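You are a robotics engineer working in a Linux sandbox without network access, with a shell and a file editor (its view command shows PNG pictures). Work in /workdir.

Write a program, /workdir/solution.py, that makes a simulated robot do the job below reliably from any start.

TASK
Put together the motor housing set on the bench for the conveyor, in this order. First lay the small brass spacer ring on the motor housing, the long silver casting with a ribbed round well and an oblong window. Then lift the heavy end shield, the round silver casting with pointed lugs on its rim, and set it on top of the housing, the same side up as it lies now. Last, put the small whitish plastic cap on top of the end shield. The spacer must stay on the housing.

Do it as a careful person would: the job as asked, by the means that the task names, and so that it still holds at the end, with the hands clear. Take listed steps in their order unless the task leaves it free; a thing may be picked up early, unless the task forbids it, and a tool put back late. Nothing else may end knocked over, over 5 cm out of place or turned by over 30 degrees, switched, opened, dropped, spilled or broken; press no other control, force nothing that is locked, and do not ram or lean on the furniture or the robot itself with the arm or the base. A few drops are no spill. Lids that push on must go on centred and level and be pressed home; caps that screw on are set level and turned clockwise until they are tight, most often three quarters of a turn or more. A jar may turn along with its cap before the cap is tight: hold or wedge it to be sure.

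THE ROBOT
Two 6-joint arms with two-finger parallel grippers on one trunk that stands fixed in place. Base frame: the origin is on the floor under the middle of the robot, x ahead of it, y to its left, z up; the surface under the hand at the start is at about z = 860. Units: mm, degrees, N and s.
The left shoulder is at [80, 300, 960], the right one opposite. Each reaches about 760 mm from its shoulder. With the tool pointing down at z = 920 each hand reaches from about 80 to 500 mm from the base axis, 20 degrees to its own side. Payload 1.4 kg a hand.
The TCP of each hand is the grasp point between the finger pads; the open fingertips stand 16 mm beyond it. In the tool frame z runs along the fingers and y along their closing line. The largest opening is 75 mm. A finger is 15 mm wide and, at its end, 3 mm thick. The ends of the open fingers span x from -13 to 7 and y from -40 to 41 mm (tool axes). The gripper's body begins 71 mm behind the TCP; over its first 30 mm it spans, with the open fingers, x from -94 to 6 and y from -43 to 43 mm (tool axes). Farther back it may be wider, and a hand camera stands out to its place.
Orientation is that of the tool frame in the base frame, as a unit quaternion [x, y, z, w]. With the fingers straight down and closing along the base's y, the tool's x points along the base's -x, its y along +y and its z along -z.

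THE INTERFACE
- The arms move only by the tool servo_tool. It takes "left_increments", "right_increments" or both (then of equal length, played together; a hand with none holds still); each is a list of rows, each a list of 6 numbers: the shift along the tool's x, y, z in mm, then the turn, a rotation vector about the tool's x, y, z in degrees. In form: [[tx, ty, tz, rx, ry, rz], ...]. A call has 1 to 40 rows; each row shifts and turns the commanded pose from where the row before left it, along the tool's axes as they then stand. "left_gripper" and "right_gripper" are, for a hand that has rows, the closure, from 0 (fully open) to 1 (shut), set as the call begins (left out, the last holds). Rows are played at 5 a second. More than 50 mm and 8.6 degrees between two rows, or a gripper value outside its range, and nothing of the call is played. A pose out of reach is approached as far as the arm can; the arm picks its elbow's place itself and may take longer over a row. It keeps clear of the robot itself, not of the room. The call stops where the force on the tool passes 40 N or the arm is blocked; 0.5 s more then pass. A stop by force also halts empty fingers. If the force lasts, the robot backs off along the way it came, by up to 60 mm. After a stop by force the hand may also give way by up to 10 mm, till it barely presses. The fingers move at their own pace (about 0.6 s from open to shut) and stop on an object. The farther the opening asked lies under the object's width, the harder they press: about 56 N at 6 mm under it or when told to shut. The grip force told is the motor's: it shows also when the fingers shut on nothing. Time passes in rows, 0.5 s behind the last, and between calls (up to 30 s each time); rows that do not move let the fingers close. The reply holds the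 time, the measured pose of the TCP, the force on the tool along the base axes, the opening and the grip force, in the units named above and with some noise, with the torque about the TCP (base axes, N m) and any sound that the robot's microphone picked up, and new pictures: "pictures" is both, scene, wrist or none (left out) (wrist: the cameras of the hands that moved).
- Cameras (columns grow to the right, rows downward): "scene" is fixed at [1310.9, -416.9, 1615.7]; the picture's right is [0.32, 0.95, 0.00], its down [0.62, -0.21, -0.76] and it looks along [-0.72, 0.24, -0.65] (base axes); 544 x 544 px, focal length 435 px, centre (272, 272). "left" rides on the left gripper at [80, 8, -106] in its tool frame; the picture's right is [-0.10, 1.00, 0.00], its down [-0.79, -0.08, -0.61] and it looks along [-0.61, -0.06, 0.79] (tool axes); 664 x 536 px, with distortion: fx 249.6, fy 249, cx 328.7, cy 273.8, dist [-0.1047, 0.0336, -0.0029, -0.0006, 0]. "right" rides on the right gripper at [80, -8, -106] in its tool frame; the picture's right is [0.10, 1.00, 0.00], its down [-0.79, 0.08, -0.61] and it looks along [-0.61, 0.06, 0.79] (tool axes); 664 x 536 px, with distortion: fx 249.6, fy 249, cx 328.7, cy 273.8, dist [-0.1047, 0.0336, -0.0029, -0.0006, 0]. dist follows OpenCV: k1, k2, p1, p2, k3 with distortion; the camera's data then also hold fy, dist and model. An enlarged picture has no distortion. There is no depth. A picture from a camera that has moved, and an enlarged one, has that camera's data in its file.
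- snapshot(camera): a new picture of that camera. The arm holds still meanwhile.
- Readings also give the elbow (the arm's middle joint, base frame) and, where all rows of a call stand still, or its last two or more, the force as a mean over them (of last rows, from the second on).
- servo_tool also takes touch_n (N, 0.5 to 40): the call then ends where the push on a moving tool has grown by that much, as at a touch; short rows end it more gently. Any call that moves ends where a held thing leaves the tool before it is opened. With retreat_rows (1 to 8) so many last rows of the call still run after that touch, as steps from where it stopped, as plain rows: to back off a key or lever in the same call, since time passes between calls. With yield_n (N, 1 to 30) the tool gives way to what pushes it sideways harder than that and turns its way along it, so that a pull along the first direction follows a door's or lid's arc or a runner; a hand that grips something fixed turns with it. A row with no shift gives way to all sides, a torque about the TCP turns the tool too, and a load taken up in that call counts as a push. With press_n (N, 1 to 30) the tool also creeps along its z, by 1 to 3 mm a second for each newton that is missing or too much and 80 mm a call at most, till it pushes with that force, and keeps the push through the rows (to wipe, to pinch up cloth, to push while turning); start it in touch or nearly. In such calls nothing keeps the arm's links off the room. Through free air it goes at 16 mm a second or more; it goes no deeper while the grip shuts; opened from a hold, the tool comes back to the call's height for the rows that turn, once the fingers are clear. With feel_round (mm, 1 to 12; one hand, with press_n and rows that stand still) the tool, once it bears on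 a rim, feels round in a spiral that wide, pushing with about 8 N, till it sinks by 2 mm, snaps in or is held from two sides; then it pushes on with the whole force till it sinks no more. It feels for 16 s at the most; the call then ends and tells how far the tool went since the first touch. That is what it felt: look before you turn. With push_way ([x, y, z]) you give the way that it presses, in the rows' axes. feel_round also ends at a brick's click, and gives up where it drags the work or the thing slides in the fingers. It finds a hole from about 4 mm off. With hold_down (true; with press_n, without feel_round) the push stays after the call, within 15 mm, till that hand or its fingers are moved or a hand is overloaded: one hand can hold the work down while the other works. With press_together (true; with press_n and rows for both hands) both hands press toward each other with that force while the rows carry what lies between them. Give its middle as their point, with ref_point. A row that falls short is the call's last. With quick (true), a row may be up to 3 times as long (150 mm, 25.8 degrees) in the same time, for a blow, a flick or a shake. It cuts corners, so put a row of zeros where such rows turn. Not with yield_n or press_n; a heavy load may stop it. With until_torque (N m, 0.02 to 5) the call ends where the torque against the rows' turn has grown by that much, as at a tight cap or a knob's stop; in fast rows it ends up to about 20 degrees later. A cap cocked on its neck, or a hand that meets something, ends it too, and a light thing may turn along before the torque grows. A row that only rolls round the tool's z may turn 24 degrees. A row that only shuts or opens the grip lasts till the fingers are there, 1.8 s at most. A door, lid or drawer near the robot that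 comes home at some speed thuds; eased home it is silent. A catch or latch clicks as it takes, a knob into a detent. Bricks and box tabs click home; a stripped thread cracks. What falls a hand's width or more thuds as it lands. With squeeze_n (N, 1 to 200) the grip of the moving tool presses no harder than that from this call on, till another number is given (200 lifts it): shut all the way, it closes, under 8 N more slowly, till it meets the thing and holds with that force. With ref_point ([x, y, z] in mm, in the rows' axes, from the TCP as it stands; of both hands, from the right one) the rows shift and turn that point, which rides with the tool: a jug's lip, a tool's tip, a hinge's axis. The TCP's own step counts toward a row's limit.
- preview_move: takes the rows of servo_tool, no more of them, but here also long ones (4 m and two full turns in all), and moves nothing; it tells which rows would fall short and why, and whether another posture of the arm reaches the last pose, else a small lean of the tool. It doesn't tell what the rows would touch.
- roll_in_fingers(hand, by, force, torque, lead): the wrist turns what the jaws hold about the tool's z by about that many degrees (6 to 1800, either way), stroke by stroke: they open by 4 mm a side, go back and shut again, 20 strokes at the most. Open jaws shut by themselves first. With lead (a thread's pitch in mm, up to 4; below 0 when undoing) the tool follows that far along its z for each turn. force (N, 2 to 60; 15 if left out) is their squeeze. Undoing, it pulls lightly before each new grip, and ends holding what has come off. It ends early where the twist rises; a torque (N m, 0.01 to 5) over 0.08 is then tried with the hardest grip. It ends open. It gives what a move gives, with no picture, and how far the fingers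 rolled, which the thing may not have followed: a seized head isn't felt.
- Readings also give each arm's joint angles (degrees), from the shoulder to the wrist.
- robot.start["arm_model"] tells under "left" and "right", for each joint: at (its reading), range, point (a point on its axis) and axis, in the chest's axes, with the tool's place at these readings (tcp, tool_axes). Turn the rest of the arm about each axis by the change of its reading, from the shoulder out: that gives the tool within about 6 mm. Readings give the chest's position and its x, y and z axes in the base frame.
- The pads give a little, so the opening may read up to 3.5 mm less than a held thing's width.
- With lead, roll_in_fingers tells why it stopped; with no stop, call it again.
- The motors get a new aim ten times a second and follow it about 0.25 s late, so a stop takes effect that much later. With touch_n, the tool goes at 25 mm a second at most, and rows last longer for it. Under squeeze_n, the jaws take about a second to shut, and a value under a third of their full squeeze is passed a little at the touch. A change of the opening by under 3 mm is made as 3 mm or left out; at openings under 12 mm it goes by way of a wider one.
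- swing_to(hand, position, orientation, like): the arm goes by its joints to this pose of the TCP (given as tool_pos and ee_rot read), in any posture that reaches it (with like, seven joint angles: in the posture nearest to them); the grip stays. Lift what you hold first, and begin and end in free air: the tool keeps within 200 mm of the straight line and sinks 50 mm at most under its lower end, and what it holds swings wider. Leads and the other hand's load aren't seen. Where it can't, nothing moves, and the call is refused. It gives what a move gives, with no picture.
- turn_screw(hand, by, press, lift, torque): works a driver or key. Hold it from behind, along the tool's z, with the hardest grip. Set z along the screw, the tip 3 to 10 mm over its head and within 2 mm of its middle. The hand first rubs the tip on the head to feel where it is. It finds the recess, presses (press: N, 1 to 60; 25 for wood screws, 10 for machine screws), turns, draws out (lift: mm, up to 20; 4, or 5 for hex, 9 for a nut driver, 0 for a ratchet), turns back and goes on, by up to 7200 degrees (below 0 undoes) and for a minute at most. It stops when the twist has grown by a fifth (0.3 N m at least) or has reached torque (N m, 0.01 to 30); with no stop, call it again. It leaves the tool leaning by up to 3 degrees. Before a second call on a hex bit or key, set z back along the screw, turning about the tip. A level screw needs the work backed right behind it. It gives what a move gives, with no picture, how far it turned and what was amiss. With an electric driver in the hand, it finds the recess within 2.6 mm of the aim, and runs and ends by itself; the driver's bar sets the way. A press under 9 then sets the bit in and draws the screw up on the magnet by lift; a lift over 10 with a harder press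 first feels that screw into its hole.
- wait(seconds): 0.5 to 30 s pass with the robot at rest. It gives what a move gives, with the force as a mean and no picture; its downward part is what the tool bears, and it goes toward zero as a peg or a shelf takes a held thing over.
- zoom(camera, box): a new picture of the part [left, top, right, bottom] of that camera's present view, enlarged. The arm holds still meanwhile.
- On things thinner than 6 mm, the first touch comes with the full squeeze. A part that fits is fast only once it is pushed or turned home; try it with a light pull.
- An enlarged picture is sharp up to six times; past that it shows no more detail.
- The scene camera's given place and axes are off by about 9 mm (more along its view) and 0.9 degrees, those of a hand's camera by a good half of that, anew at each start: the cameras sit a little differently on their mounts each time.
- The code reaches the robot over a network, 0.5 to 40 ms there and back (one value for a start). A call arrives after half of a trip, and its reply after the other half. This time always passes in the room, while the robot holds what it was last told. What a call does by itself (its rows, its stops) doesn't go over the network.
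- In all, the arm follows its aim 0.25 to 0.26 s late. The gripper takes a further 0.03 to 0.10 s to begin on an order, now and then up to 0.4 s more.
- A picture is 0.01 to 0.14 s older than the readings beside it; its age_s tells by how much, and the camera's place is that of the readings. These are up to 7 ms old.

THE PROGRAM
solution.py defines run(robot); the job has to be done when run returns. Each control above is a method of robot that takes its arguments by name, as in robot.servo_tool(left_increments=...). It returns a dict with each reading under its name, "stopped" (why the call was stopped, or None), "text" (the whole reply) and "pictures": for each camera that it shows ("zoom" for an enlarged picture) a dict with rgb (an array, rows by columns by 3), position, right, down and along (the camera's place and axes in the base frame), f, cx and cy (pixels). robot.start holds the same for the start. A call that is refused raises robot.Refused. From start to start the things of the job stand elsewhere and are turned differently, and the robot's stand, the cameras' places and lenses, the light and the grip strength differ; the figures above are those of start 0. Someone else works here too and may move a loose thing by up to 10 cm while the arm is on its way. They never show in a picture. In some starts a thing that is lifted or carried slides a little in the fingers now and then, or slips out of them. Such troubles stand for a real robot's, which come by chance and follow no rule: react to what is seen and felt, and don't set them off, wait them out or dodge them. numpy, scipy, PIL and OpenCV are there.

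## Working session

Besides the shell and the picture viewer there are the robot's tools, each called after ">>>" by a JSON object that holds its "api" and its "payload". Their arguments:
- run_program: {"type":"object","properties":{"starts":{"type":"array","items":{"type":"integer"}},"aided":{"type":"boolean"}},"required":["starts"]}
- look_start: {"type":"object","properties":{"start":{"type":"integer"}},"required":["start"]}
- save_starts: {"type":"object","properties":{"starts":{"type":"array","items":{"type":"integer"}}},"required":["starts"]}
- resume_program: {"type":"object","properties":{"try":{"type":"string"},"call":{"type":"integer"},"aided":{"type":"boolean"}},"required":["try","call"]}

Start 0 reads:
time: 0.0
left_tool_pos: [397.4, 301.0, 886.6]
left_ee_rot: [0.0, 1.0, -0.004, 0.002]
left_contact_force: [0.0, 0.1, 0.1]
left_ft_torque: [-0.02, 0.06, -0.06]
left_grip_width: 75.1
left_grip_force: 0.0
left_joint angles: [-0.3, 26.6, 0.0, 93.1, 60.1, 89.6, -0.3]
left_elbow: [198.0, 301.0, 1196.1]
right_tool_pos: [398.0, -299.4, 885.1]
right_ee_rot: [-0.005, 1.0, -0.003, 0.002]
right_contact_force: [0.1, 1.0, -0.5]
right_ft_torque: [0.0, 0.01, 0.02]
right_grip_width: 75.1
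right_grip_force: 0.1
right_joint angles: [0.3, 26.7, 0.0, 93.2, 59.9, 90.3, -0.3]
right_elbow: [197.9, -299.0, 1195.9]
chest position: [0.1, 0.0, 960.1]
chest axes: [[1.0, 0.0, 0.0], [0.0, 1.0, 0.0], [0.0, 0.0, 1.0]]
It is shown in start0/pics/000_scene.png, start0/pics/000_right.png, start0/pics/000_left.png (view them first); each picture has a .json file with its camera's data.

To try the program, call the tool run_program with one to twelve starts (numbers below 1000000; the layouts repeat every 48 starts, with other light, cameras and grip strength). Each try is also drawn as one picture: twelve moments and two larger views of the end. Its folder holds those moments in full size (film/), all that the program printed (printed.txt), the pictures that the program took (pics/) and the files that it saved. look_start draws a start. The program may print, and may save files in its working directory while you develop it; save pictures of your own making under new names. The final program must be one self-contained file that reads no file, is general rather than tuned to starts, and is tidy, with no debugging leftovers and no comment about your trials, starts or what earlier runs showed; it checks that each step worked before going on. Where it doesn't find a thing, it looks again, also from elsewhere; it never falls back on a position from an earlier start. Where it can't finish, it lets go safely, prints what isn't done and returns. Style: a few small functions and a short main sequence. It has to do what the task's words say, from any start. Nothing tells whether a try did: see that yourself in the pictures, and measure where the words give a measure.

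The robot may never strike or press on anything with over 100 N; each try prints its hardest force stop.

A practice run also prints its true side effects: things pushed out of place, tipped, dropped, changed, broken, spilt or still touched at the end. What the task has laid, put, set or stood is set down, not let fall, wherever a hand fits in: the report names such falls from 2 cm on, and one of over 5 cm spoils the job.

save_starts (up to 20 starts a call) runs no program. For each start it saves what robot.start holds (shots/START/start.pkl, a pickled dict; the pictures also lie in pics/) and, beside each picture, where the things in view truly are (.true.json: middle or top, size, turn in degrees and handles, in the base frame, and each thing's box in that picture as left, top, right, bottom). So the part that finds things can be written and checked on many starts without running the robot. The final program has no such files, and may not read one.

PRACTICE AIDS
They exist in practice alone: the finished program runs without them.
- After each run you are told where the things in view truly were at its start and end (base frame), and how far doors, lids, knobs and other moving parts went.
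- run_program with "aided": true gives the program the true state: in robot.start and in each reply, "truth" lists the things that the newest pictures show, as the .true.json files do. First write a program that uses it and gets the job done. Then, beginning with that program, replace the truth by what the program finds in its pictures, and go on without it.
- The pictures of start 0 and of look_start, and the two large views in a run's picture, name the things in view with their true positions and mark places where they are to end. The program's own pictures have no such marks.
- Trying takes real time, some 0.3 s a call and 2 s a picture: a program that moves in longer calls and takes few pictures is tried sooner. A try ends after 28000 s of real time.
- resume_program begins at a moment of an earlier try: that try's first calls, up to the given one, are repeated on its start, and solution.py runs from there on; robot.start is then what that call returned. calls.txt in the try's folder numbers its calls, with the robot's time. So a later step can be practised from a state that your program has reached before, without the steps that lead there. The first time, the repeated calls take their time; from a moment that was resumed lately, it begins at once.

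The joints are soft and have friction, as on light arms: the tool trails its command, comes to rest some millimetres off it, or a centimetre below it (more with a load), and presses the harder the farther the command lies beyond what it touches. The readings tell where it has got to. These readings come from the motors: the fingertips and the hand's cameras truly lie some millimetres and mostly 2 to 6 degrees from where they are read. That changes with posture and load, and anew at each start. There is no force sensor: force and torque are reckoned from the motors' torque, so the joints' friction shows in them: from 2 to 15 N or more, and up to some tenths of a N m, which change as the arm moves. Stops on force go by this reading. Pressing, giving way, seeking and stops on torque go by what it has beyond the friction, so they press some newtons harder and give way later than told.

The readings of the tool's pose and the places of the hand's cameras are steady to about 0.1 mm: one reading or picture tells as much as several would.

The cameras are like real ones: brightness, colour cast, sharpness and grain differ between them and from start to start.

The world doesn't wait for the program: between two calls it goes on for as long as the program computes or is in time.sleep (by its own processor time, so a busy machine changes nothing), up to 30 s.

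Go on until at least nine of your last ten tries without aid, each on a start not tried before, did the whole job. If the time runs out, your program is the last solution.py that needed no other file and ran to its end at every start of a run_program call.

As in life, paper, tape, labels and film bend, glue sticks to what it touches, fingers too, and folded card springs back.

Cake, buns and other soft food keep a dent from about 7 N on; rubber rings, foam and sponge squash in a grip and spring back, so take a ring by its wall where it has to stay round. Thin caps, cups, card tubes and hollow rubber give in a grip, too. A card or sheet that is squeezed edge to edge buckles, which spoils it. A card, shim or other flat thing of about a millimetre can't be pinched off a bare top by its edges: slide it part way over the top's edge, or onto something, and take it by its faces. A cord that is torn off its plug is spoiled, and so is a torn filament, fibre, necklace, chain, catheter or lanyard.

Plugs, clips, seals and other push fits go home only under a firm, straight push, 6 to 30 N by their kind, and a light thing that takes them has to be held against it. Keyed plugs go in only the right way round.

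```bash
cd /workdir; ls -laR . | head -50; cat start0/pics/*.json; nproc; free -g; python3 -c "import cv2, scipy, numpy, sys; print(cv2.__version__, scipy.__version__, numpy.__version__, sys.version)"; pip list 2>/dev/null
```

```text
.:
total 16
drwxr-xr-x  4 agent agent 4096 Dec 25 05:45 .
drwxr-xr-x 22 root  root  4096 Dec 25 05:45 ..
drwxr-xr-x  2 agent agent 4096 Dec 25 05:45 pics
drwxr-xr-x  3 agent agent 4096 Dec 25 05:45 start0

./pics:
total 8
drwxr-xr-x 2 agent agent 4096 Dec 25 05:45 .
drwxr-xr-x 4 agent agent 4096 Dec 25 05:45 ..

./start0:
total 12
drwxr-xr-x 3 agent agent 4096 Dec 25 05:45 .
drwxr-xr-x 4 agent agent 4096 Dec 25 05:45 ..
drwxr-xr-x 2 agent agent 4096 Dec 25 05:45 pics

./start0/pics:
total 1476
drwxr-xr-x 2 agent agent   4096 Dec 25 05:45 .
drwxr-xr-x 3 agent agent   4096 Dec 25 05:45 ..
-rw-r--r-- 1 agent agent    276 Jan  1  1970 000_left.json
-rw-r--r-- 1 agent agent 524777 Jan  1  1970 000_left.png
-rw-r--r-- 1 agent agent    277 Jan  1  1970 000_right.json
-rw-r--r-- 1 agent agent 483541 Jan  1  1970 000_right.png
-rw-r--r-- 1 agent agent    197 Jan  1  1970 000_scene.json
-rw-r--r-- 1 agent agent 472648 Jan  1  1970 000_scene.png
{"position": [317.7, 309.2, 992.2], "right": [0.0968, 0.9953, -0.0074], "down": [0.7848, -0.0717, 0.6156], "along": [0.6122, -0.0653, -0.788], "f": 249.6, "cx": 328.7, "cy": 273.8, "fy": 249.0, "dist": [-0.1047, 0.0336, -0.0029, -0.0006, 0], "model": "radial", "age_s": 0.085}{"position": [317.6, -307.1, 991.7], "right": [-0.1084, 0.9941, -0.0063], "down": [0.7838, 0.0894, 0.6145], "along": [0.6114, 0.0617, -0.7889], "f": 249.6, "cx": 328.7, "cy": 273.8, "fy": 249.0, "dist": [-0.1047, 0.0336, -0.0029, -0.0006, 0], "model": "radial", "age_s": 0.067}{"position": [1310.9, -416.9, 1615.7], "right": [0.3162, 0.9487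, 0.0], "down": [0.6184, -0.2061, -0.7584], "along": [-0.7195, 0.2398, -0.6518], "f": 434.6, "cx": 272.0, "cy": 272.0, "age_s": 0.088}2
               total        used        free      shared  buff/cache   available
Mem:               3           0           3           0           0           3
Swap:              0           0           0
4.12.0 1.16.1 2.3.5 3.13.15 (main, Aug  5 2026, 12:25:43) [GCC 15.3.0]
```

View /workdir/start0/pics/000_scene.png

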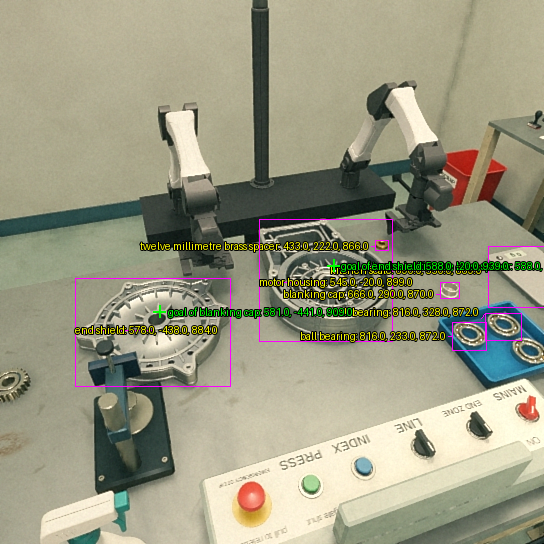

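View /workdir/start0/pics/000_right.png

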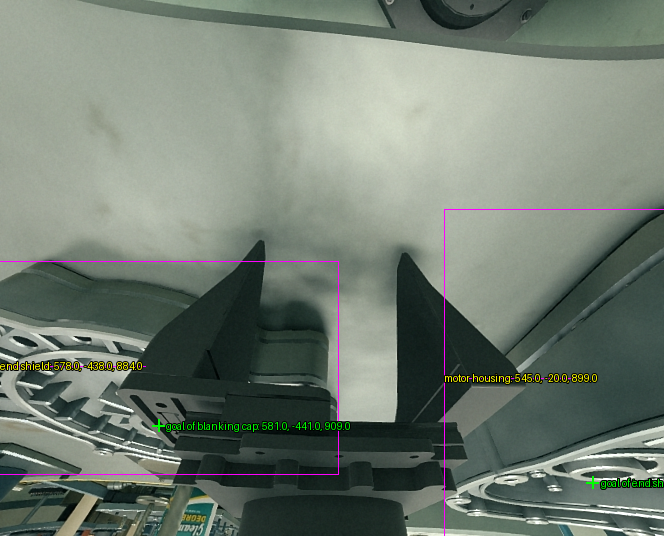

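View /workdir/start0/pics/000_left.png

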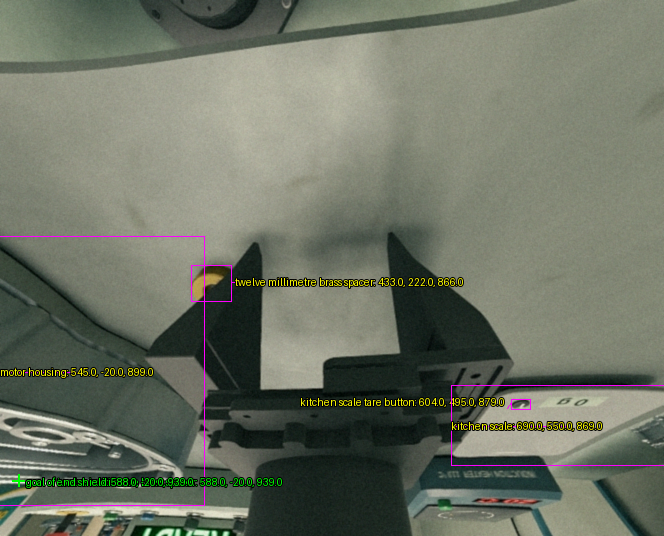

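>>> {"api": "save_starts", "payload": {"starts": [0,1,2,3,4,5,6,7,8,9,10,11,12,13,14,15,16,17,18,19]}}

```text
shots/0: start.pkl, pics/000_scene.true.json, pics/000_right.true.json, pics/000_left.true.json
shots/1: start.pkl, pics/000_scene.true.json, pics/000_right.true.json, pics/000_left.true.json
shots/2: start.pkl, pics/000_scene.true.json, pics/000_right.true.json, pics/000_left.true.json
shots/3: start.pkl, pics/000_scene.true.json, pics/000_right.true.json, pics/000_left.true.json
shots/4: start.pkl, pics/000_scene.true.json, pics/000_right.true.json, pics/000_left.true.json
shots/5: start.pkl, pics/000_scene.true.json, pics/000_right.true.json, pics/000_left.true.json
shots/6: start.pkl, pics/000_scene.true.json, pics/000_right.true.json, pics/000_left.true.json
shots/7: start.pkl, pics/000_scene.true.json, pics/000_right.true.json, pics/000_left.true.json
shots/8: start.pkl, pics/000_scene.true.json, pics/000_right.true.json, pics/000_left.true.json
shots/9: start.pkl, pics/000_scene.true.json, pics/000_right.true.json, pics/000_left.true.json
shots/10: start.pkl, pics/000_scene.true.json, pics/000_right.true.json, pics/000_left.true.json
shots/11: start.pkl, pics/000_scene.true.json, pics/000_right.true.json, pics/000_left.true.json
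shots/12: start.pkl, pics/000_scene.true.json, pics/000_right.true.json, pics/000_left.true.json
shots/13: start.pkl, pics/000_scene.true.json, pics/000_right.true.json, pics/000_left.true.json
shots/14: start.pkl, pics/000_scene.true.json, pics/000_right.true.json, pics/000_left.true.json
shots/15: start.pkl, pics/000_scene.true.json, pics/000_right.true.json, pics/000_left.true.json
shots/16: start.pkl, pics/000_scene.true.json, pics/000_right.true.json, pics/000_left.true.json
shots/17: start.pkl, pics/000_scene.true.json, pics/000_right.true.json, pics/000_left.true.json
shots/18: start.pkl, pics/000_scene.true.json, pics/000_right.true.json, pics/000_left.true.json
shots/19: start.pkl, pics/000_scene.true.json, pics/000_right.true.json, pics/000_left.true.json
```

```bash
cd /workdir; ls -R shots/0; for f in shots/0/pics/*.true.json; do echo $f; cat $f; echo; done; python3 -c "
import pickle
d=pickle.load(open('shots/0/start.pkl','rb'))
for k,v in d.items():
    if k=='pictures':
        for c,p in v.items(): print(c,{a:(b if a!='rgb' else b.shape) for a,b in p.items()})
    else: print(k,repr(v))
"
```

```text
shots/0:
pics
start.pkl

shots/0/pics:
000_left.json
000_left.png
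000_left.true.json
000_right.json
000_right.png
000_right.true.json
000_scene.json
000_scene.png
000_scene.true.json
shots/0/pics/000_left.true.json
{"time_s": 0.0, "things": [{"name": "twelve millimetre brass spacer", "centre": [433.0, 222.0, 866.0], "size": [38.0, 38.0, 12.0], "yaw": -121.0, "tilt": 0, "foot_top_z": [860.0, 872.0], "box": [191, 265, 231, 301]}, {"name": "motor housing", "centre": [545.0, -20.0, 899.0], "size": [382.0, 296.0, 78.0], "yaw": 0.0, "tilt": 0, "foot_top_z": [860.0, 938.0], "box": [-36, 236, 204, 505]}, {"name": "end shield", "centre": [578.0, -438.0, 884.0], "size": [295.0, 334.0, 48.0], "yaw": 51.0, "tilt": 0, "foot_top_z": [860.0, 908.0]}, {"name": "blanking cap", "centre": [666.0, 290.0, 870.0], "size": [44.0, 43.0, 20.0], "yaw": -146.0, "tilt": 0, "foot_top_z": [860.0, 880.0]}, {"name": "kitchen scale tare button", "centre": [604.0, 495.0, 879.0], "handles": [[604.0, 495.0, 881.0]], "moves": "slides", "axis": [0.0, 0.0, -1.0], "now": -0.0, "shut_open": [0.0, 2.0], "box": [511, 399, 530, 409]}, {"name": "kitchen scale", "centre": [690.0, 550.0, 869.0], "size": [170.0, 220.0, 18.0], "yaw": -90.0, "tilt": 0, "foot_top_z": [860.0, 878.0], "box": [451, 385, 683, 465]}, {"name": "ball bearing", "centre": [816.0, 328.0, 872.0], "size": [72.0, 72.0, 17.0], "yaw": -90.0, "tilt": 0, "foot_top_z": [864.0, 881.0]}, {"name": "ball bearing", "centre": [816.0, 233.0, 872.0], "size": [72.0, 72.0, 17.0], "yaw": -70.0, "tilt": 0, "foot_top_z": [864.0, 881.0]}]}
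shots/0/pics/000_right.true.json
{"time_s": 0.0, "things": [{"name": "twelve millimetre brass spacer", "centre": [433.0, 222.0, 866.0], "size": [38.0, 38.0, 12.0], "yaw": -121.0, "tilt": 0, "foot_top_z": [860.0, 872.0]}, {"name": "motor housing", "centre": [545.0, -20.0, 899.0], "size": [382.0, 296.0, 78.0], "yaw": 0.0, "tilt": 0, "foot_top_z": [860.0, 938.0], "box": [444, 209, 704, 552]}, {"name": "end shield", "centre": [578.0, -438.0, 884.0], "size": [295.0, 334.0, 48.0], "yaw": 51.0, "tilt": 0, "foot_top_z": [860.0, 908.0], "box": [-29, 261, 338, 474]}, {"name": "blanking cap", "centre": [666.0, 290.0, 870.0], "size": [44.0, 43.0, 20.0], "yaw": -146.0, "tilt": 0, "foot_top_z": [860.0, 880.0]}, {"name": "kitchen scale tare button", "centre": [604.0, 495.0, 879.0], "handles": [[604.0, 495.0, 881.0]], "moves": "slides", "axis": [0.0, 0.0, -1.0], "now": -0.0, "shut_open": [0.0, 2.0]}, {"name": "kitchen scale", "centre": [690.0, 550.0, 869.0], "size": [170.0, 220.0, 18.0], "yaw": -90.0, "tilt": 0, "foot_top_z": [860.0, 878.0]}, {"name": "ball bearing", "centre": [816.0, 328.0, 872.0], "size": [72.0, 72.0, 17.0], "yaw": -90.0, "tilt": 0, "foot_top_z": [864.0, 881.0]}, {"name": "ball bearing", "centre": [816.0, 233.0, 872.0], "size": [72.0, 72.0, 17.0], "yaw": -70.0, "tilt": 0, "foot_top_z": [864.0, 881.0]}]}
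shots/0/pics/000_scene.true.json
{"time_s": 0.0, "things": [{"name": "twelve millimetre brass spacer", "centre": [433.0, 222.0, 866.0], "size": [38.0, 38.0, 12.0], "yaw": -121.0, "tilt": 0, "foot_top_z": [860.0, 872.0], "box": [375, 240, 388, 250]}, {"name": "motor housing", "centre": [545.0, -20.0, 899.0], "size": [382.0, 296.0, 78.0], "yaw": 0.0, "tilt": 0, "foot_top_z": [860.0, 938.0], "box": [259, 219, 392, 341]}, {"name": "end shield", "centre": [578.0, -438.0, 884.0], "size": [295.0, 334.0, 48.0], "yaw": 51.0, "tilt": 0, "foot_top_z": [860.0, 908.0], "box": [75, 278, 230, 386]}, {"name": "blanking cap", "centre": [666.0, 290.0, 870.0], "size": [44.0, 43.0, 20.0], "yaw": -146.0, "tilt": 0, "foot_top_z": [860.0, 880.0], "box": [440, 282, 459, 298]}, {"name": "kitchen scale tare button", "centre": [604.0, 495.0, 879.0], "handles": [[604.0, 495.0, 881.0]], "moves": "slides", "axis": [0.0, 0.0, -1.0], "now": -0.0, "shut_open": [0.0, 2.0]}, {"name": "kitchen scale", "centre": [690.0, 550.0, 869.0], "size": [170.0, 220.0, 18.0], "yaw": -90.0, "tilt": 0, "foot_top_z": [860.0, 878.0], "box": [488, 246, 544, 307]}, {"name": "ball bearing", "centre": [816.0, 328.0, 872.0], "size": [72.0, 72.0, 17.0], "yaw": -90.0, "tilt": 0, "foot_top_z": [864.0, 881.0], "box": [485, 313, 521, 340]}, {"name": "ball bearing", "centre": [816.0, 233.0, 872.0], "size": [72.0, 72.0, 17.0], "yaw": -70.0, "tilt": 0, "foot_top_z": [864.0, 881.0], "box": [452, 322, 486, 350]}]}
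stopped None
text 'time: 0.0\nleft_tool_pos: [397.4, 301.0, 886.6]\nleft_ee_rot: [0.0, 1.0, -0.004, 0.002]\nleft_contact_force: [0.0, 0.1, 0.1]\nleft_ft_torque: [-0.02, 0.06, -0.06]\nleft_grip_width: 75.1\nleft_grip_force: 0.0\nleft_joint angles: [-0.3, 26.6, 0.0, 93.1, 60.1, 89.6, -0.3]\nleft_elbow: [198.0, 301.0, 1196.1]\nright_tool_pos: [398.0, -299.4, 885.1]\nright_ee_rot: [-0.005, 1.0, -0.003, 0.002]\nright_contact_force: [0.1, 1.0, -0.5]\nright_ft_torque: [0.0, 0.01, 0.02]\nright_grip_width: 75.1\nright_grip_force: 0.1\nright_joint angles: [0.3, 26.7, 0.0, 93.2, 59.9, 90.3, -0.3]\nright_elbow: [197.9, -299.0, 1195.9]\nchest position: [0.1, 0.0, 960.1]\nchest axes: [[1.0, 0.0, 0.0], [0.0, 1.0, 0.0], [0.0, 0.0, 1.0]]'
time 0.0
left_tool_pos [397.4, 301.0, 886.6]
left_ee_rot [0.0, 1.0, -0.004, 0.002]
left_contact_force [0.0, 0.1, 0.1]
left_ft_torque [-0.02, 0.06, -0.06]
left_grip_width 75.1
left_grip_force 0.0
left_joint angles [-0.3, 26.6, 0.0, 93.1, 60.1, 89.6, -0.3]
left_elbow [198.0, 301.0, 1196.1]
right_tool_pos [398.0, -299.4, 885.1]
right_ee_rot [-0.005, 1.0, -0.003, 0.002]
right_contact_force [0.1, 1.0, -0.5]
right_ft_torque [0.0, 0.01, 0.02]
right_grip_width 75.1
right_grip_force 0.1
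right_joint angles [0.3, 26.7, 0.0, 93.2, 59.9, 90.3, -0.3]
right_elbow [197.9, -299.0, 1195.9]
chest position [0.1, 0.0, 960.1]
chest axes [[1.0, 0.0, 0.0], [0.0, 1.0, 0.0], [0.0, 0.0, 1.0]]
scene {'position': array([1310.9, -416.9, 1615.7]), 'right': array([0.3162, 0.9487, 0.    ]), 'down': array([ 0.6184, -0.2061, -0.7584]), 'along': array([-0.7195,  0.2398, -0.6518]), 'f': 434.6, 'cx': 272.0, 'cy': 272.0, 'age_s': 0.088, 'rgb': (544, 544, 3)}
right {'position': array([ 317.6, -307.1,  991.7]), 'right': array([-0.1084,  0.9941, -0.0063]), 'down': array([0.7838, 0.0894, 0.6145]), 'along': array([ 0.6114,  0.0617, -0.7889]), 'f': 249.6, 'cx': 328.7, 'cy': 273.8, 'fy': 249.0, 'dist': array([-0.1047,  0.0336, -0.0029, -0.0006,  0.    ]), 'model': 'radial', 'age_s': 0.067, 'rgb': (536, 664, 3)}
left {'position': array([317.7, 309.2, 992.2]), 'right': array([ 0.0968,  0.9953, -0.0074]), 'down': array([ 0.7848, -0.0717,  0.6156]), 'along': array([ 0.6122, -0.0653, -0.788 ]), 'f': 249.6, 'cx': 328.7, 'cy': 273.8, 'fy': 249.0, 'dist': array([-0.1047,  0.0336, -0.0029, -0.0006,  0.    ]), 'model': 'radial', 'age_s': 0.085, 'rgb': (536, 664, 3)}
arm_model {'left': {'at': [-0.31, 26.56, 0.0, 93.12, 60.08, 89.58, -0.33], 'range': [[-148.0, 173.0], [-88.0, 118.0], [0.0, 0.0], [2.0, 175.0], [-88.0, 88.0], [2.0, 178.0], [-118.0, 118.0]], 'point': [[60.0, 300.0, -40.9], [80.0, 300.1, 0.0], [80.0, 300.1, 0.0], [198.0, 300.7, 236.1], [440.6, 302.0, 166.9], [480.4, 302.3, 93.1], [441.1, 301.8, 57.6]], 'axis': [[0.0, 0.0, -1.0], [-0.0054, 1.0, 0.0], [0.0, 0.0, 0.0], [-0.0054, 1.0, 0.0], [-0.0054, 1.0, 0.0], [1.0, 0.0054, 0.0042], [-0.0042, 0.0073, 1.0]], 'slides': [False, False, False, False, False, False, False], 'tcp': [397.6, 300.9, -73.5], 'tool_axes': [[-1.0, 0.0003, -0.0042], [0.0003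, 1.0, -0.0073], [0.0042, -0.0073, -1.0]]}, 'right': {'at': [0.28, 26.67, 0.0, 93.23, 59.87, 90.33, -0.32], 'range': [[-148.0, 173.0], [-88.0, 118.0], [0.0, 0.0], [2.0, 175.0], [-88.0, 88.0], [2.0, 178.0], [-118.0, 118.0]], 'point': [[60.0, -300.0, -40.9], [80.0, -299.9, 0.0], [80.0, -299.9, 0.0], [198.5, -299.3, 235.9], [440.8, -298.1, 165.8], [480.6, -298.0, 91.9], [441.2, -298.4, 56.5]], 'axis': [[0.0, 0.0, 1.0], [-0.0048, 1.0, 0.0], [0.0, 0.0, 0.0], [-0.0048, 1.0, 0.0], [-0.0048, 1.0, 0.0], [-1.0, -0.0048, -0.004], [0.004, -0.0057, -1.0]], 'slides': [False, False, False, False, False, False, False], 'tcp': [397.8, -299.6, -74.7], 'tool_axes': [[-0.9999, -0.0103, -0.004], [-0.0103, 0.9999, -0.0057], [0.004, -0.0057, -1.0]]}}
```

>>> {"api": "save_starts", "payload": {"starts": [20,21,22,23,24,25,26,27,28,29,30,31,32,33,34,35,36,37,38,39]}}

```text
shots/20: start.pkl, pics/000_scene.true.json, pics/000_right.true.json, pics/000_left.true.json
shots/21: start.pkl, pics/000_scene.true.json, pics/000_right.true.json, pics/000_left.true.json
shots/22: start.pkl, pics/000_scene.true.json, pics/000_right.true.json, pics/000_left.true.json
shots/23: start.pkl, pics/000_scene.true.json, pics/000_right.true.json, pics/000_left.true.json
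shots/24: start.pkl, pics/000_scene.true.json, pics/000_right.true.json, pics/000_left.true.json
shots/25: start.pkl, pics/000_scene.true.json, pics/000_right.true.json, pics/000_left.true.json
shots/26: start.pkl, pics/000_scene.true.json, pics/000_right.true.json, pics/000_left.true.json
shots/27: start.pkl, pics/000_scene.true.json, pics/000_right.true.json, pics/000_left.true.json
shots/28: start.pkl, pics/000_scene.true.json, pics/000_right.true.json, pics/000_left.true.json
shots/29: start.pkl, pics/000_scene.true.json, pics/000_right.true.json, pics/000_left.true.json
shots/30: start.pkl, pics/000_scene.true.json, pics/000_right.true.json, pics/000_left.true.json
shots/31: start.pkl, pics/000_scene.true.json, pics/000_right.true.json, pics/000_left.true.json
shots/32: start.pkl, pics/000_scene.true.json, pics/000_right.true.json, pics/000_left.true.json
shots/33: start.pkl, pics/000_scene.true.json, pics/000_right.true.json, pics/000_left.true.json
shots/34: start.pkl, pics/000_scene.true.json, pics/000_right.true.json, pics/000_left.true.json
shots/35: start.pkl, pics/000_scene.true.json, pics/000_right.true.json, pics/000_left.true.json
shots/36: start.pkl, pics/000_scene.true.json, pics/000_right.true.json, pics/000_left.true.json
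shots/37: start.pkl, pics/000_scene.true.json, pics/000_right.true.json, pics/000_left.true.json
shots/38: start.pkl, pics/000_scene.true.json, pics/000_right.true.json, pics/000_left.true.json
shots/39: start.pkl, pics/000_scene.true.json, pics/000_right.true.json, pics/000_left.true.json
```

```bash
cd /workdir; mkdir -p dev; cat > dev/lay.py <<'E'
import json,pickle,numpy as np,cv2
ims=[]
for s in range(40):
    t=json.load(open(f'shots/{s}/pics/000_scene.true.json'))['things']
    d=pickle.load(open(f'shots/{s}/start.pkl','rb'))
    o=f'{s:2d} '
    for n in ['twelve millimetre brass spacer','motor housing','end shield','blanking cap']:
        x=[a for a in t if a['name']==n]
        o+= f"{n.split()[-1]}: {x[0]['centre']} {x[0]['size']} {x[0]['yaw']} | " if x else f'{n} none | '
    o=o.replace('.0','')
    print(o, d['left_tool_pos'], d['chest position'], d['pictures']['scene']['position'], d['pictures']['scene']['f'])
    im=d['pictures']['scene']['rgb'].copy()
    cv2.putText(im,str(s),(10,30),0,1,(255,0,0),2)
    ims.append(im)
for k in range(4):
    a=ims[k*9:(k+1)*9]
    cv2.imwrite(f'dev/m{k}.png',np.vstack([np.hstack(a[i*3:i*3+3]) for i in range(3)])[:,:,::-1])
E
python3 dev/lay.py
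```

```text
 0 spacer: [433, 222, 866] [38, 38, 12] -121 | housing: [545, -20, 899] [382, 296, 78] 0 | shield: [578, -438, 884] [295, 334, 48] 51 | cap: [666, 290, 870] [44, 43, 20] -146 |  [397.4, 301.0, 886.6] [0.1, 0.0, 960.1] [1310.9 -416.9 1615.7] 434.6
 1 spacer: [461, 270, 866] [38, 38, 12] 43 | housing: [589, 80, 899] [382, 296, 78] 0 | shield: [503, -322, 884] [295, 334, 48] 148 | cap: [628, 368, 870] [44, 43, 20] 2 |  [393.7, 301.0, 888.5] [0.1, -0.1, 960.1] [1495.6  228.8 1847.3] 585.3
 2 spacer: [527, 199, 866] [38, 38, 12] -117 | housing: [557, -100, 899] [382, 296, 78] 0 | shield: [548, -503, 884] [295, 334, 48] 1 | cap: [646, 262, 870] [44, 43, 20] -91 |  [396.6, 300.0, 885.6] [0.2, -0.1, 959.8] [1310.  -362.8 1575.7] 414.3
 3 spacer: [518, 122, 866] [38, 38, 12] -30 | housing: [557, -65, 899] [382, 296, 78] 0 | shield: [502, -427, 884] [295, 334, 48] 78 | cap: [702, 200, 870] [44, 43, 20] -141 |  [398.2, 297.7, 885.5] [-0.2, 0.0, 959.9] [ 157.1 -591.2 1805.4] 498.3
 4 spacer: [435, 100, 866] [38, 38, 12] -7 | housing: [507, -91, 899] [382, 296, 78] 0 | shield: [481, -473, 884] [295, 334, 48] 98 | cap: [608, 263, 870] [44, 43, 20] -57 |  [397.3, 300.4, 885.4] [-0.0, -0.0, 960.2] [1280.9 -182.  1551.7] 399.3
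 5 spacer: [376, 184, 866] [38, 38, 12] -168 | housing: [489, -145, 899] [382, 296, 78] 1 | shield: [516, -539, 884] [295, 334, 48] 92 | cap: [614, 157, 870] [44, 43, 20] -51 |  [398.3, 299.1, 885.0] [-0.0, -0.1, 960.0] [1216.5 -427.3 1623.4] 452.5
 6 spacer: [500, 72, 866] [38, 38, 12] -96 | housing: [519, -131, 899] [382, 296, 78] -4 | shield: [596, -496, 884] [295, 334, 48] 0 | cap: [711, 110, 870] [44, 43, 20] 130 |  [396.8, 297.2, 885.7] [0.0, 0.1, 960.0] [1154.3 -257.1 1784.1] 484.5
 7 spacer: [462, 86, 866] [38, 38, 12] -89 | housing: [608, -149, 899] [382, 296, 78] 5 | shield: [574, -488, 884] [295, 334, 48] -90 | cap: [611, 190, 870] [44, 43, 20] -105 |  [397.0, 302.6, 885.1] [-0.1, -0.0, 960.0] [ 874.5 -894.4 1581.9] 513.3
 8 spacer: [326, 177, 866] [38, 38, 12] -7 | housing: [619, 45, 899] [382, 296, 78] 175 | shield: [514, -363, 884] [295, 334, 48] -126 | cap: [480, 270, 870] [44, 43, 20] -90 |  [399.2, 297.5, 885.1] [-0.1, 0.2, 959.9] [  363.1 -1124.   1930.2] 747.3
 9 spacer: [371, 45, 866] [38, 38, 12] 142 | housing: [576, -171, 899] [382, 296, 78] -178 | shield: [517, -513, 884] [295, 334, 48] -95 | cap: [609, 49, 870] [44, 43, 20] 61 |  [399.4, 298.5, 885.2] [-0.1, 0.2, 959.9] [1315.5  -74.  1530.4] 487.2
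10 spacer: [613, 368, 866] [38, 38, 12] 156 | housing: [664, 57, 899] [382, 296, 78] 177 | shield: [553, -318, 884] [295, 334, 48] 68 | cap: [665, 281, 870] [44, 43, 20] 73 |  [396.9, 302.6, 885.4] [0.1, 0.1, 960.1] [ 995.1 -705.  1598.1] 531.3
11 spacer: [426, 335, 866] [38, 38, 12] 155 | housing: [593, 135, 899] [382, 296, 78] -1 | shield: [588, -363, 884] [295, 334, 48] 36 | cap: [672, 403, 870] [44, 43, 20] -168 |  [318.5, 544.7, 887.0] [0.0, 0.2, 960.0] [   50.7 -1291.8  2306.9] 747.3
12 spacer: [473, 188, 866] [38, 38, 12] -147 | housing: [557, -77, 899] [382, 296, 78] 0 | shield: [550, -445, 884] [295, 334, 48] 180 | cap: [609, 300, 870] [44, 43, 20] -123 |  [399.0, 300.5, 884.9] [0.0, 0.1, 959.9] [1043.3 -328.1 1814.8] 482.9
13 spacer: [538, 296, 866] [38, 38, 12] 79 | housing: [519, 80, 899] [382, 296, 78] 0 | shield: [513, -350, 884] [295, 334, 48] -144 | cap: [616, 294, 870] [44, 43, 20] -120 |  [332.1, 530.4, 887.1] [0.0, -0.1, 960.1] [1372.3 -531.9 2005.2] 747.3
14 spacer: [540, 363, 866] [38, 38, 12] -109 | housing: [708, 77, 899] [382, 296, 78] -180 | shield: [476, -280, 884] [295, 334, 48] 87 | cap: [610, 269, 870] [44, 43, 20] 151 |  [316.6, 547.4, 887.9] [0.2, -0.2, 960.1] [ 622.   634.8 1864.7] 610.2
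15 spacer: [448, 127, 866] [38, 38, 12] 148 | housing: [610, -153, 899] [382, 296, 78] -176 | shield: [428, -519, 884] [295, 334, 48] 176 | cap: [586, 174, 870] [44, 43, 20] -65 |  [398.5, 297.8, 885.7] [-0.0, -0.1, 960.2] [ 491.4 -816.8 1785.5] 462.9
16 spacer: [452, 138, 866] [38, 38, 12] -97 | housing: [464, -118, 899] [382, 296, 78] 8 | shield: [547, -462, 884] [295, 334, 48] -91 | cap: [669, 111, 870] [44, 43, 20] 145 |  [401.1, 297.5, 889.0] [-0.1, 0.1, 959.9] [ 609.7  540.  1707. ] 609.1
17 spacer: [438, 308, 866] [38, 38, 12] -88 | housing: [708, 134, 899] [382, 296, 78] 177 | shield: [507, -289, 884] [295, 334, 48] 6 | cap: [646, 437, 870] [44, 43, 20] 159 |  [398.0, 302.6, 885.9] [0.1, 0.1, 960.0] [ 363.  -605.7 1736.2] 484.8
18 spacer: [550, 378, 866] [38, 38, 12] -118 | housing: [654, 34, 899] [382, 296, 78] 173 | shield: [548, -356, 884] [295, 334, 48] -82 | cap: [654, 291, 870] [44, 43, 20] -35 |  [331.1, 532.6, 886.1] [0.1, 0.0, 959.9] [ 859.7 -751.4 1703.5] 509.5
19 spacer: [373, 494, 866] [38, 38, 12] -73 | housing: [645, 240, 899] [382, 296, 78] 8 | shield: [490, -179, 884] [295, 334, 48] 52 | cap: [570, 562, 870] [44, 43, 20] -5 |  [305.3, 300.1, 884.3] [0.1, -0.0, 960.0] [1121.4  647.6 1576.2] 568.9
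20 spacer: [500, 385, 866] [38, 38, 12] -103 | housing: [687, 29, 899] [382, 296, 78] -178 | shield: [563, -404, 884] [295, 334, 48] -180 | cap: [599, 230, 870] [44, 43, 20] -124 |  [341.6, 519.6, 887.7] [-0.1, 0.0, 959.9] [ 155.9  609.  1769.9] 449.9
21 spacer: [561, 162, 866] [38, 38, 12] -6 | housing: [557, -29, 899] [382, 296, 78] 0 | shield: [621, -436, 884] [295, 334, 48] 71 | cap: [635, 257, 870] [44, 43, 20] -98 |  [397.6, 299.6, 886.6] [-0.0, -0.0, 960.0] [ 679.8  459.3 1795.5] 543.0
22 spacer: [496, 160, 866] [38, 38, 12] 85 | housing: [557, -135, 899] [382, 296, 78] 0 | shield: [616, -498, 884] [295, 334, 48] 88 | cap: [602, 59, 870] [44, 43, 20] -115 |  [396.8, 298.0, 885.3] [-0.0, 0.1, 960.0] [ -70.8 -511.  1772.7] 433.3
23 spacer: [357, 266, 866] [38, 38, 12] 6 | housing: [685, 119, 899] [382, 296, 78] -177 | shield: [459, -261, 884] [295, 334, 48] 176 | cap: [598, 331, 870] [44, 43, 20] -100 |  [306.6, 302.6, 1032.8] [0.1, -0.0, 960.0] [1177.6 -218.  1638. ] 506.5
24 spacer: [371, 431, 866] [38, 38, 12] -95 | housing: [723, 121, 899] [382, 296, 78] -176 | shield: [491, -221, 884] [295, 334, 48] -97 | cap: [602, 497, 870] [44, 43, 20] 125 |  [397.5, 299.6, 885.7] [-0.0, 0.1, 959.9] [1356.6   71.8 1539.9] 435.9
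25 spacer: [558, 94, 866] [38, 38, 12] 118 | housing: [583, -109, 899] [382, 296, 78] -176 | shield: [578, -499, 884] [295, 334, 48] -112 | cap: [570, 170, 870] [44, 43, 20] 167 |  [397.0, 300.2, 885.3] [0.1, 0.1, 959.9] [1136.6  141.9 1782.8] 440.3
26 spacer: [525, 302, 866] [38, 38, 12] -136 | housing: [522, -58, 899] [382, 296, 78] -5 | shield: [616, -400, 884] [295, 334, 48] -96 | cap: [716, 194, 870] [44, 43, 20] -41 |  [356.7, 501.0, 887.7] [-0.2, 0.0, 960.0] [ 142.5 -949.7 2015.4] 683.6
27 spacer: [556, 247, 866] [38, 38, 12] -45 | housing: [696, -66, 899] [382, 296, 78] -175 | shield: [523, -444, 884] [295, 334, 48] 9 | cap: [652, 263, 870] [44, 43, 20] 76 |  [397.0, 298.4, 885.9] [0.1, -0.1, 960.0] [1395.7 -405.2 1508.5] 459.5
28 spacer: [441, 278, 866] [38, 38, 12] 148 | housing: [492, 77, 899] [382, 296, 78] -3 | shield: [521, -310, 884] [295, 334, 48] 178 | cap: [674, 322, 870] [44, 43, 20] -150 |  [323.8, 539.8, 889.7] [-0.1, -0.1, 959.9] [ 584.7  894.4 1555.6] 679.1
29 spacer: [363, -14, 866] [38, 38, 12] 39 | housing: [626, -137, 899] [382, 296, 78] -1 | shield: [524, -494, 884] [295, 334, 48] -90 | cap: [635, 111, 870] [44, 43, 20] -61 |  [397.7, 299.5, 884.6] [0.1, 0.1, 960.1] [1044.6  332.3 1646.5] 528.4
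30 spacer: [502, 374, 866] [38, 38, 12] 104 | housing: [597, 95, 899] [382, 296, 78] 2 | shield: [445, -325, 884] [295, 334, 48] -170 | cap: [629, 369, 870] [44, 43, 20] 115 |  [248.7, 484.0, 1032.4] [-0.1, 0.0, 960.0] [ 992.6 -298.2 1858.7] 487.2
31 spacer: [438, 129, 866] [38, 38, 12] -71 | housing: [629, -99, 899] [382, 296, 78] -175 | shield: [566, -482, 884] [295, 334, 48] 15 | cap: [658, 246, 870] [44, 43, 20] 171 |  [398.1, 301.4, 886.7] [0.1, 0.0, 959.8] [ 951.7 -670.4 1799.8] 460.2
32 spacer: [496, 169, 866] [38, 38, 12] -63 | housing: [439, -70, 899] [382, 296, 78] 0 | shield: [488, -476, 884] [295, 334, 48] -108 | cap: [571, 225, 870] [44, 43, 20] 55 |  [400.5, 300.1, 889.1] [0.0, -0.2, 960.0] [ 265.5 -808.4 1788.6] 571.7
33 spacer: [460, 251, 866] [38, 38, 12] -37 | housing: [581, 6, 899] [382, 296, 78] 14 | shield: [667, -371, 884] [295, 334, 48] -88 | cap: [748, 233, 870] [44, 43, 20] 2 |  [397.9, 299.5, 885.8] [-0.0, -0.2, 960.0] [1074.9 -996.1 1856.3] 698.2
34 spacer: [456, 251, 866] [38, 38, 12] 67 | housing: [551, -20, 899] [382, 296, 78] 0 | shield: [519, -376, 884] [295, 334, 48] -100 | cap: [607, 259, 870] [44, 43, 20] -137 |  [396.6, 303.0, 885.0] [0.2, -0.0, 959.9] [ 532.7 -828.5 1664.8] 509.1
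35 spacer: [412, 12, 866] [38, 38, 12] -59 | housing: [586, -186, 899] [382, 296, 78] -3 | shield: [574, -545, 884] [295, 334, 48] -90 | cap: [680, 80, 870] [44, 43, 20] 176 |  [392.9, 302.8, 892.0] [0.3, 0.2, 959.9] [ -21.3 -626.1 1810.9] 447.4
36 spacer: [432, 400, 866] [38, 38, 12] -119 | housing: [710, 98, 899] [382, 296, 78] -180 | shield: [624, -239, 884] [295, 334, 48] -90 | cap: [763, 319, 870] [44, 43, 20] -58 |  [303.3, 559.7, 889.1] [-0.0, -0.1, 959.8] [ -77.5  665.5 1547.3] 531.0
37 spacer: [411, 54, 866] [38, 38, 12] -147 | housing: [557, -193, 899] [382, 296, 78] 0 | shield: [574, -523, 884] [295, 334, 48] -90 | cap: [716, 135, 870] [44, 43, 20] 119 |  [397.6, 299.4, 886.8] [-0.2, 0.1, 959.9] [ 946.1 -837.9 1646.6] 496.4
38 spacer: [424, 259, 866] [38, 38, 12] -167 | housing: [541, 37, 899] [382, 296, 78] -5 | shield: [597, -305, 884] [295, 334, 48] -95 | cap: [709, 329, 870] [44, 43, 20] -94 |  [329.0, 534.1, 887.3] [-0.2, 0.1, 960.1] [ 722.   621.3 1853.5] 590.8
39 spacer: [472, 151, 866] [38, 38, 12] 176 | housing: [577, -78, 899] [382, 296, 78] -1 | shield: [657, -433, 884] [295, 334, 48] 99 | cap: [716, 257, 870] [44, 43, 20] -8 |  [396.6, 299.4, 886.1] [0.1, -0.0, 959.9] [  75.7 -684.2 1756.4] 441.2
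```

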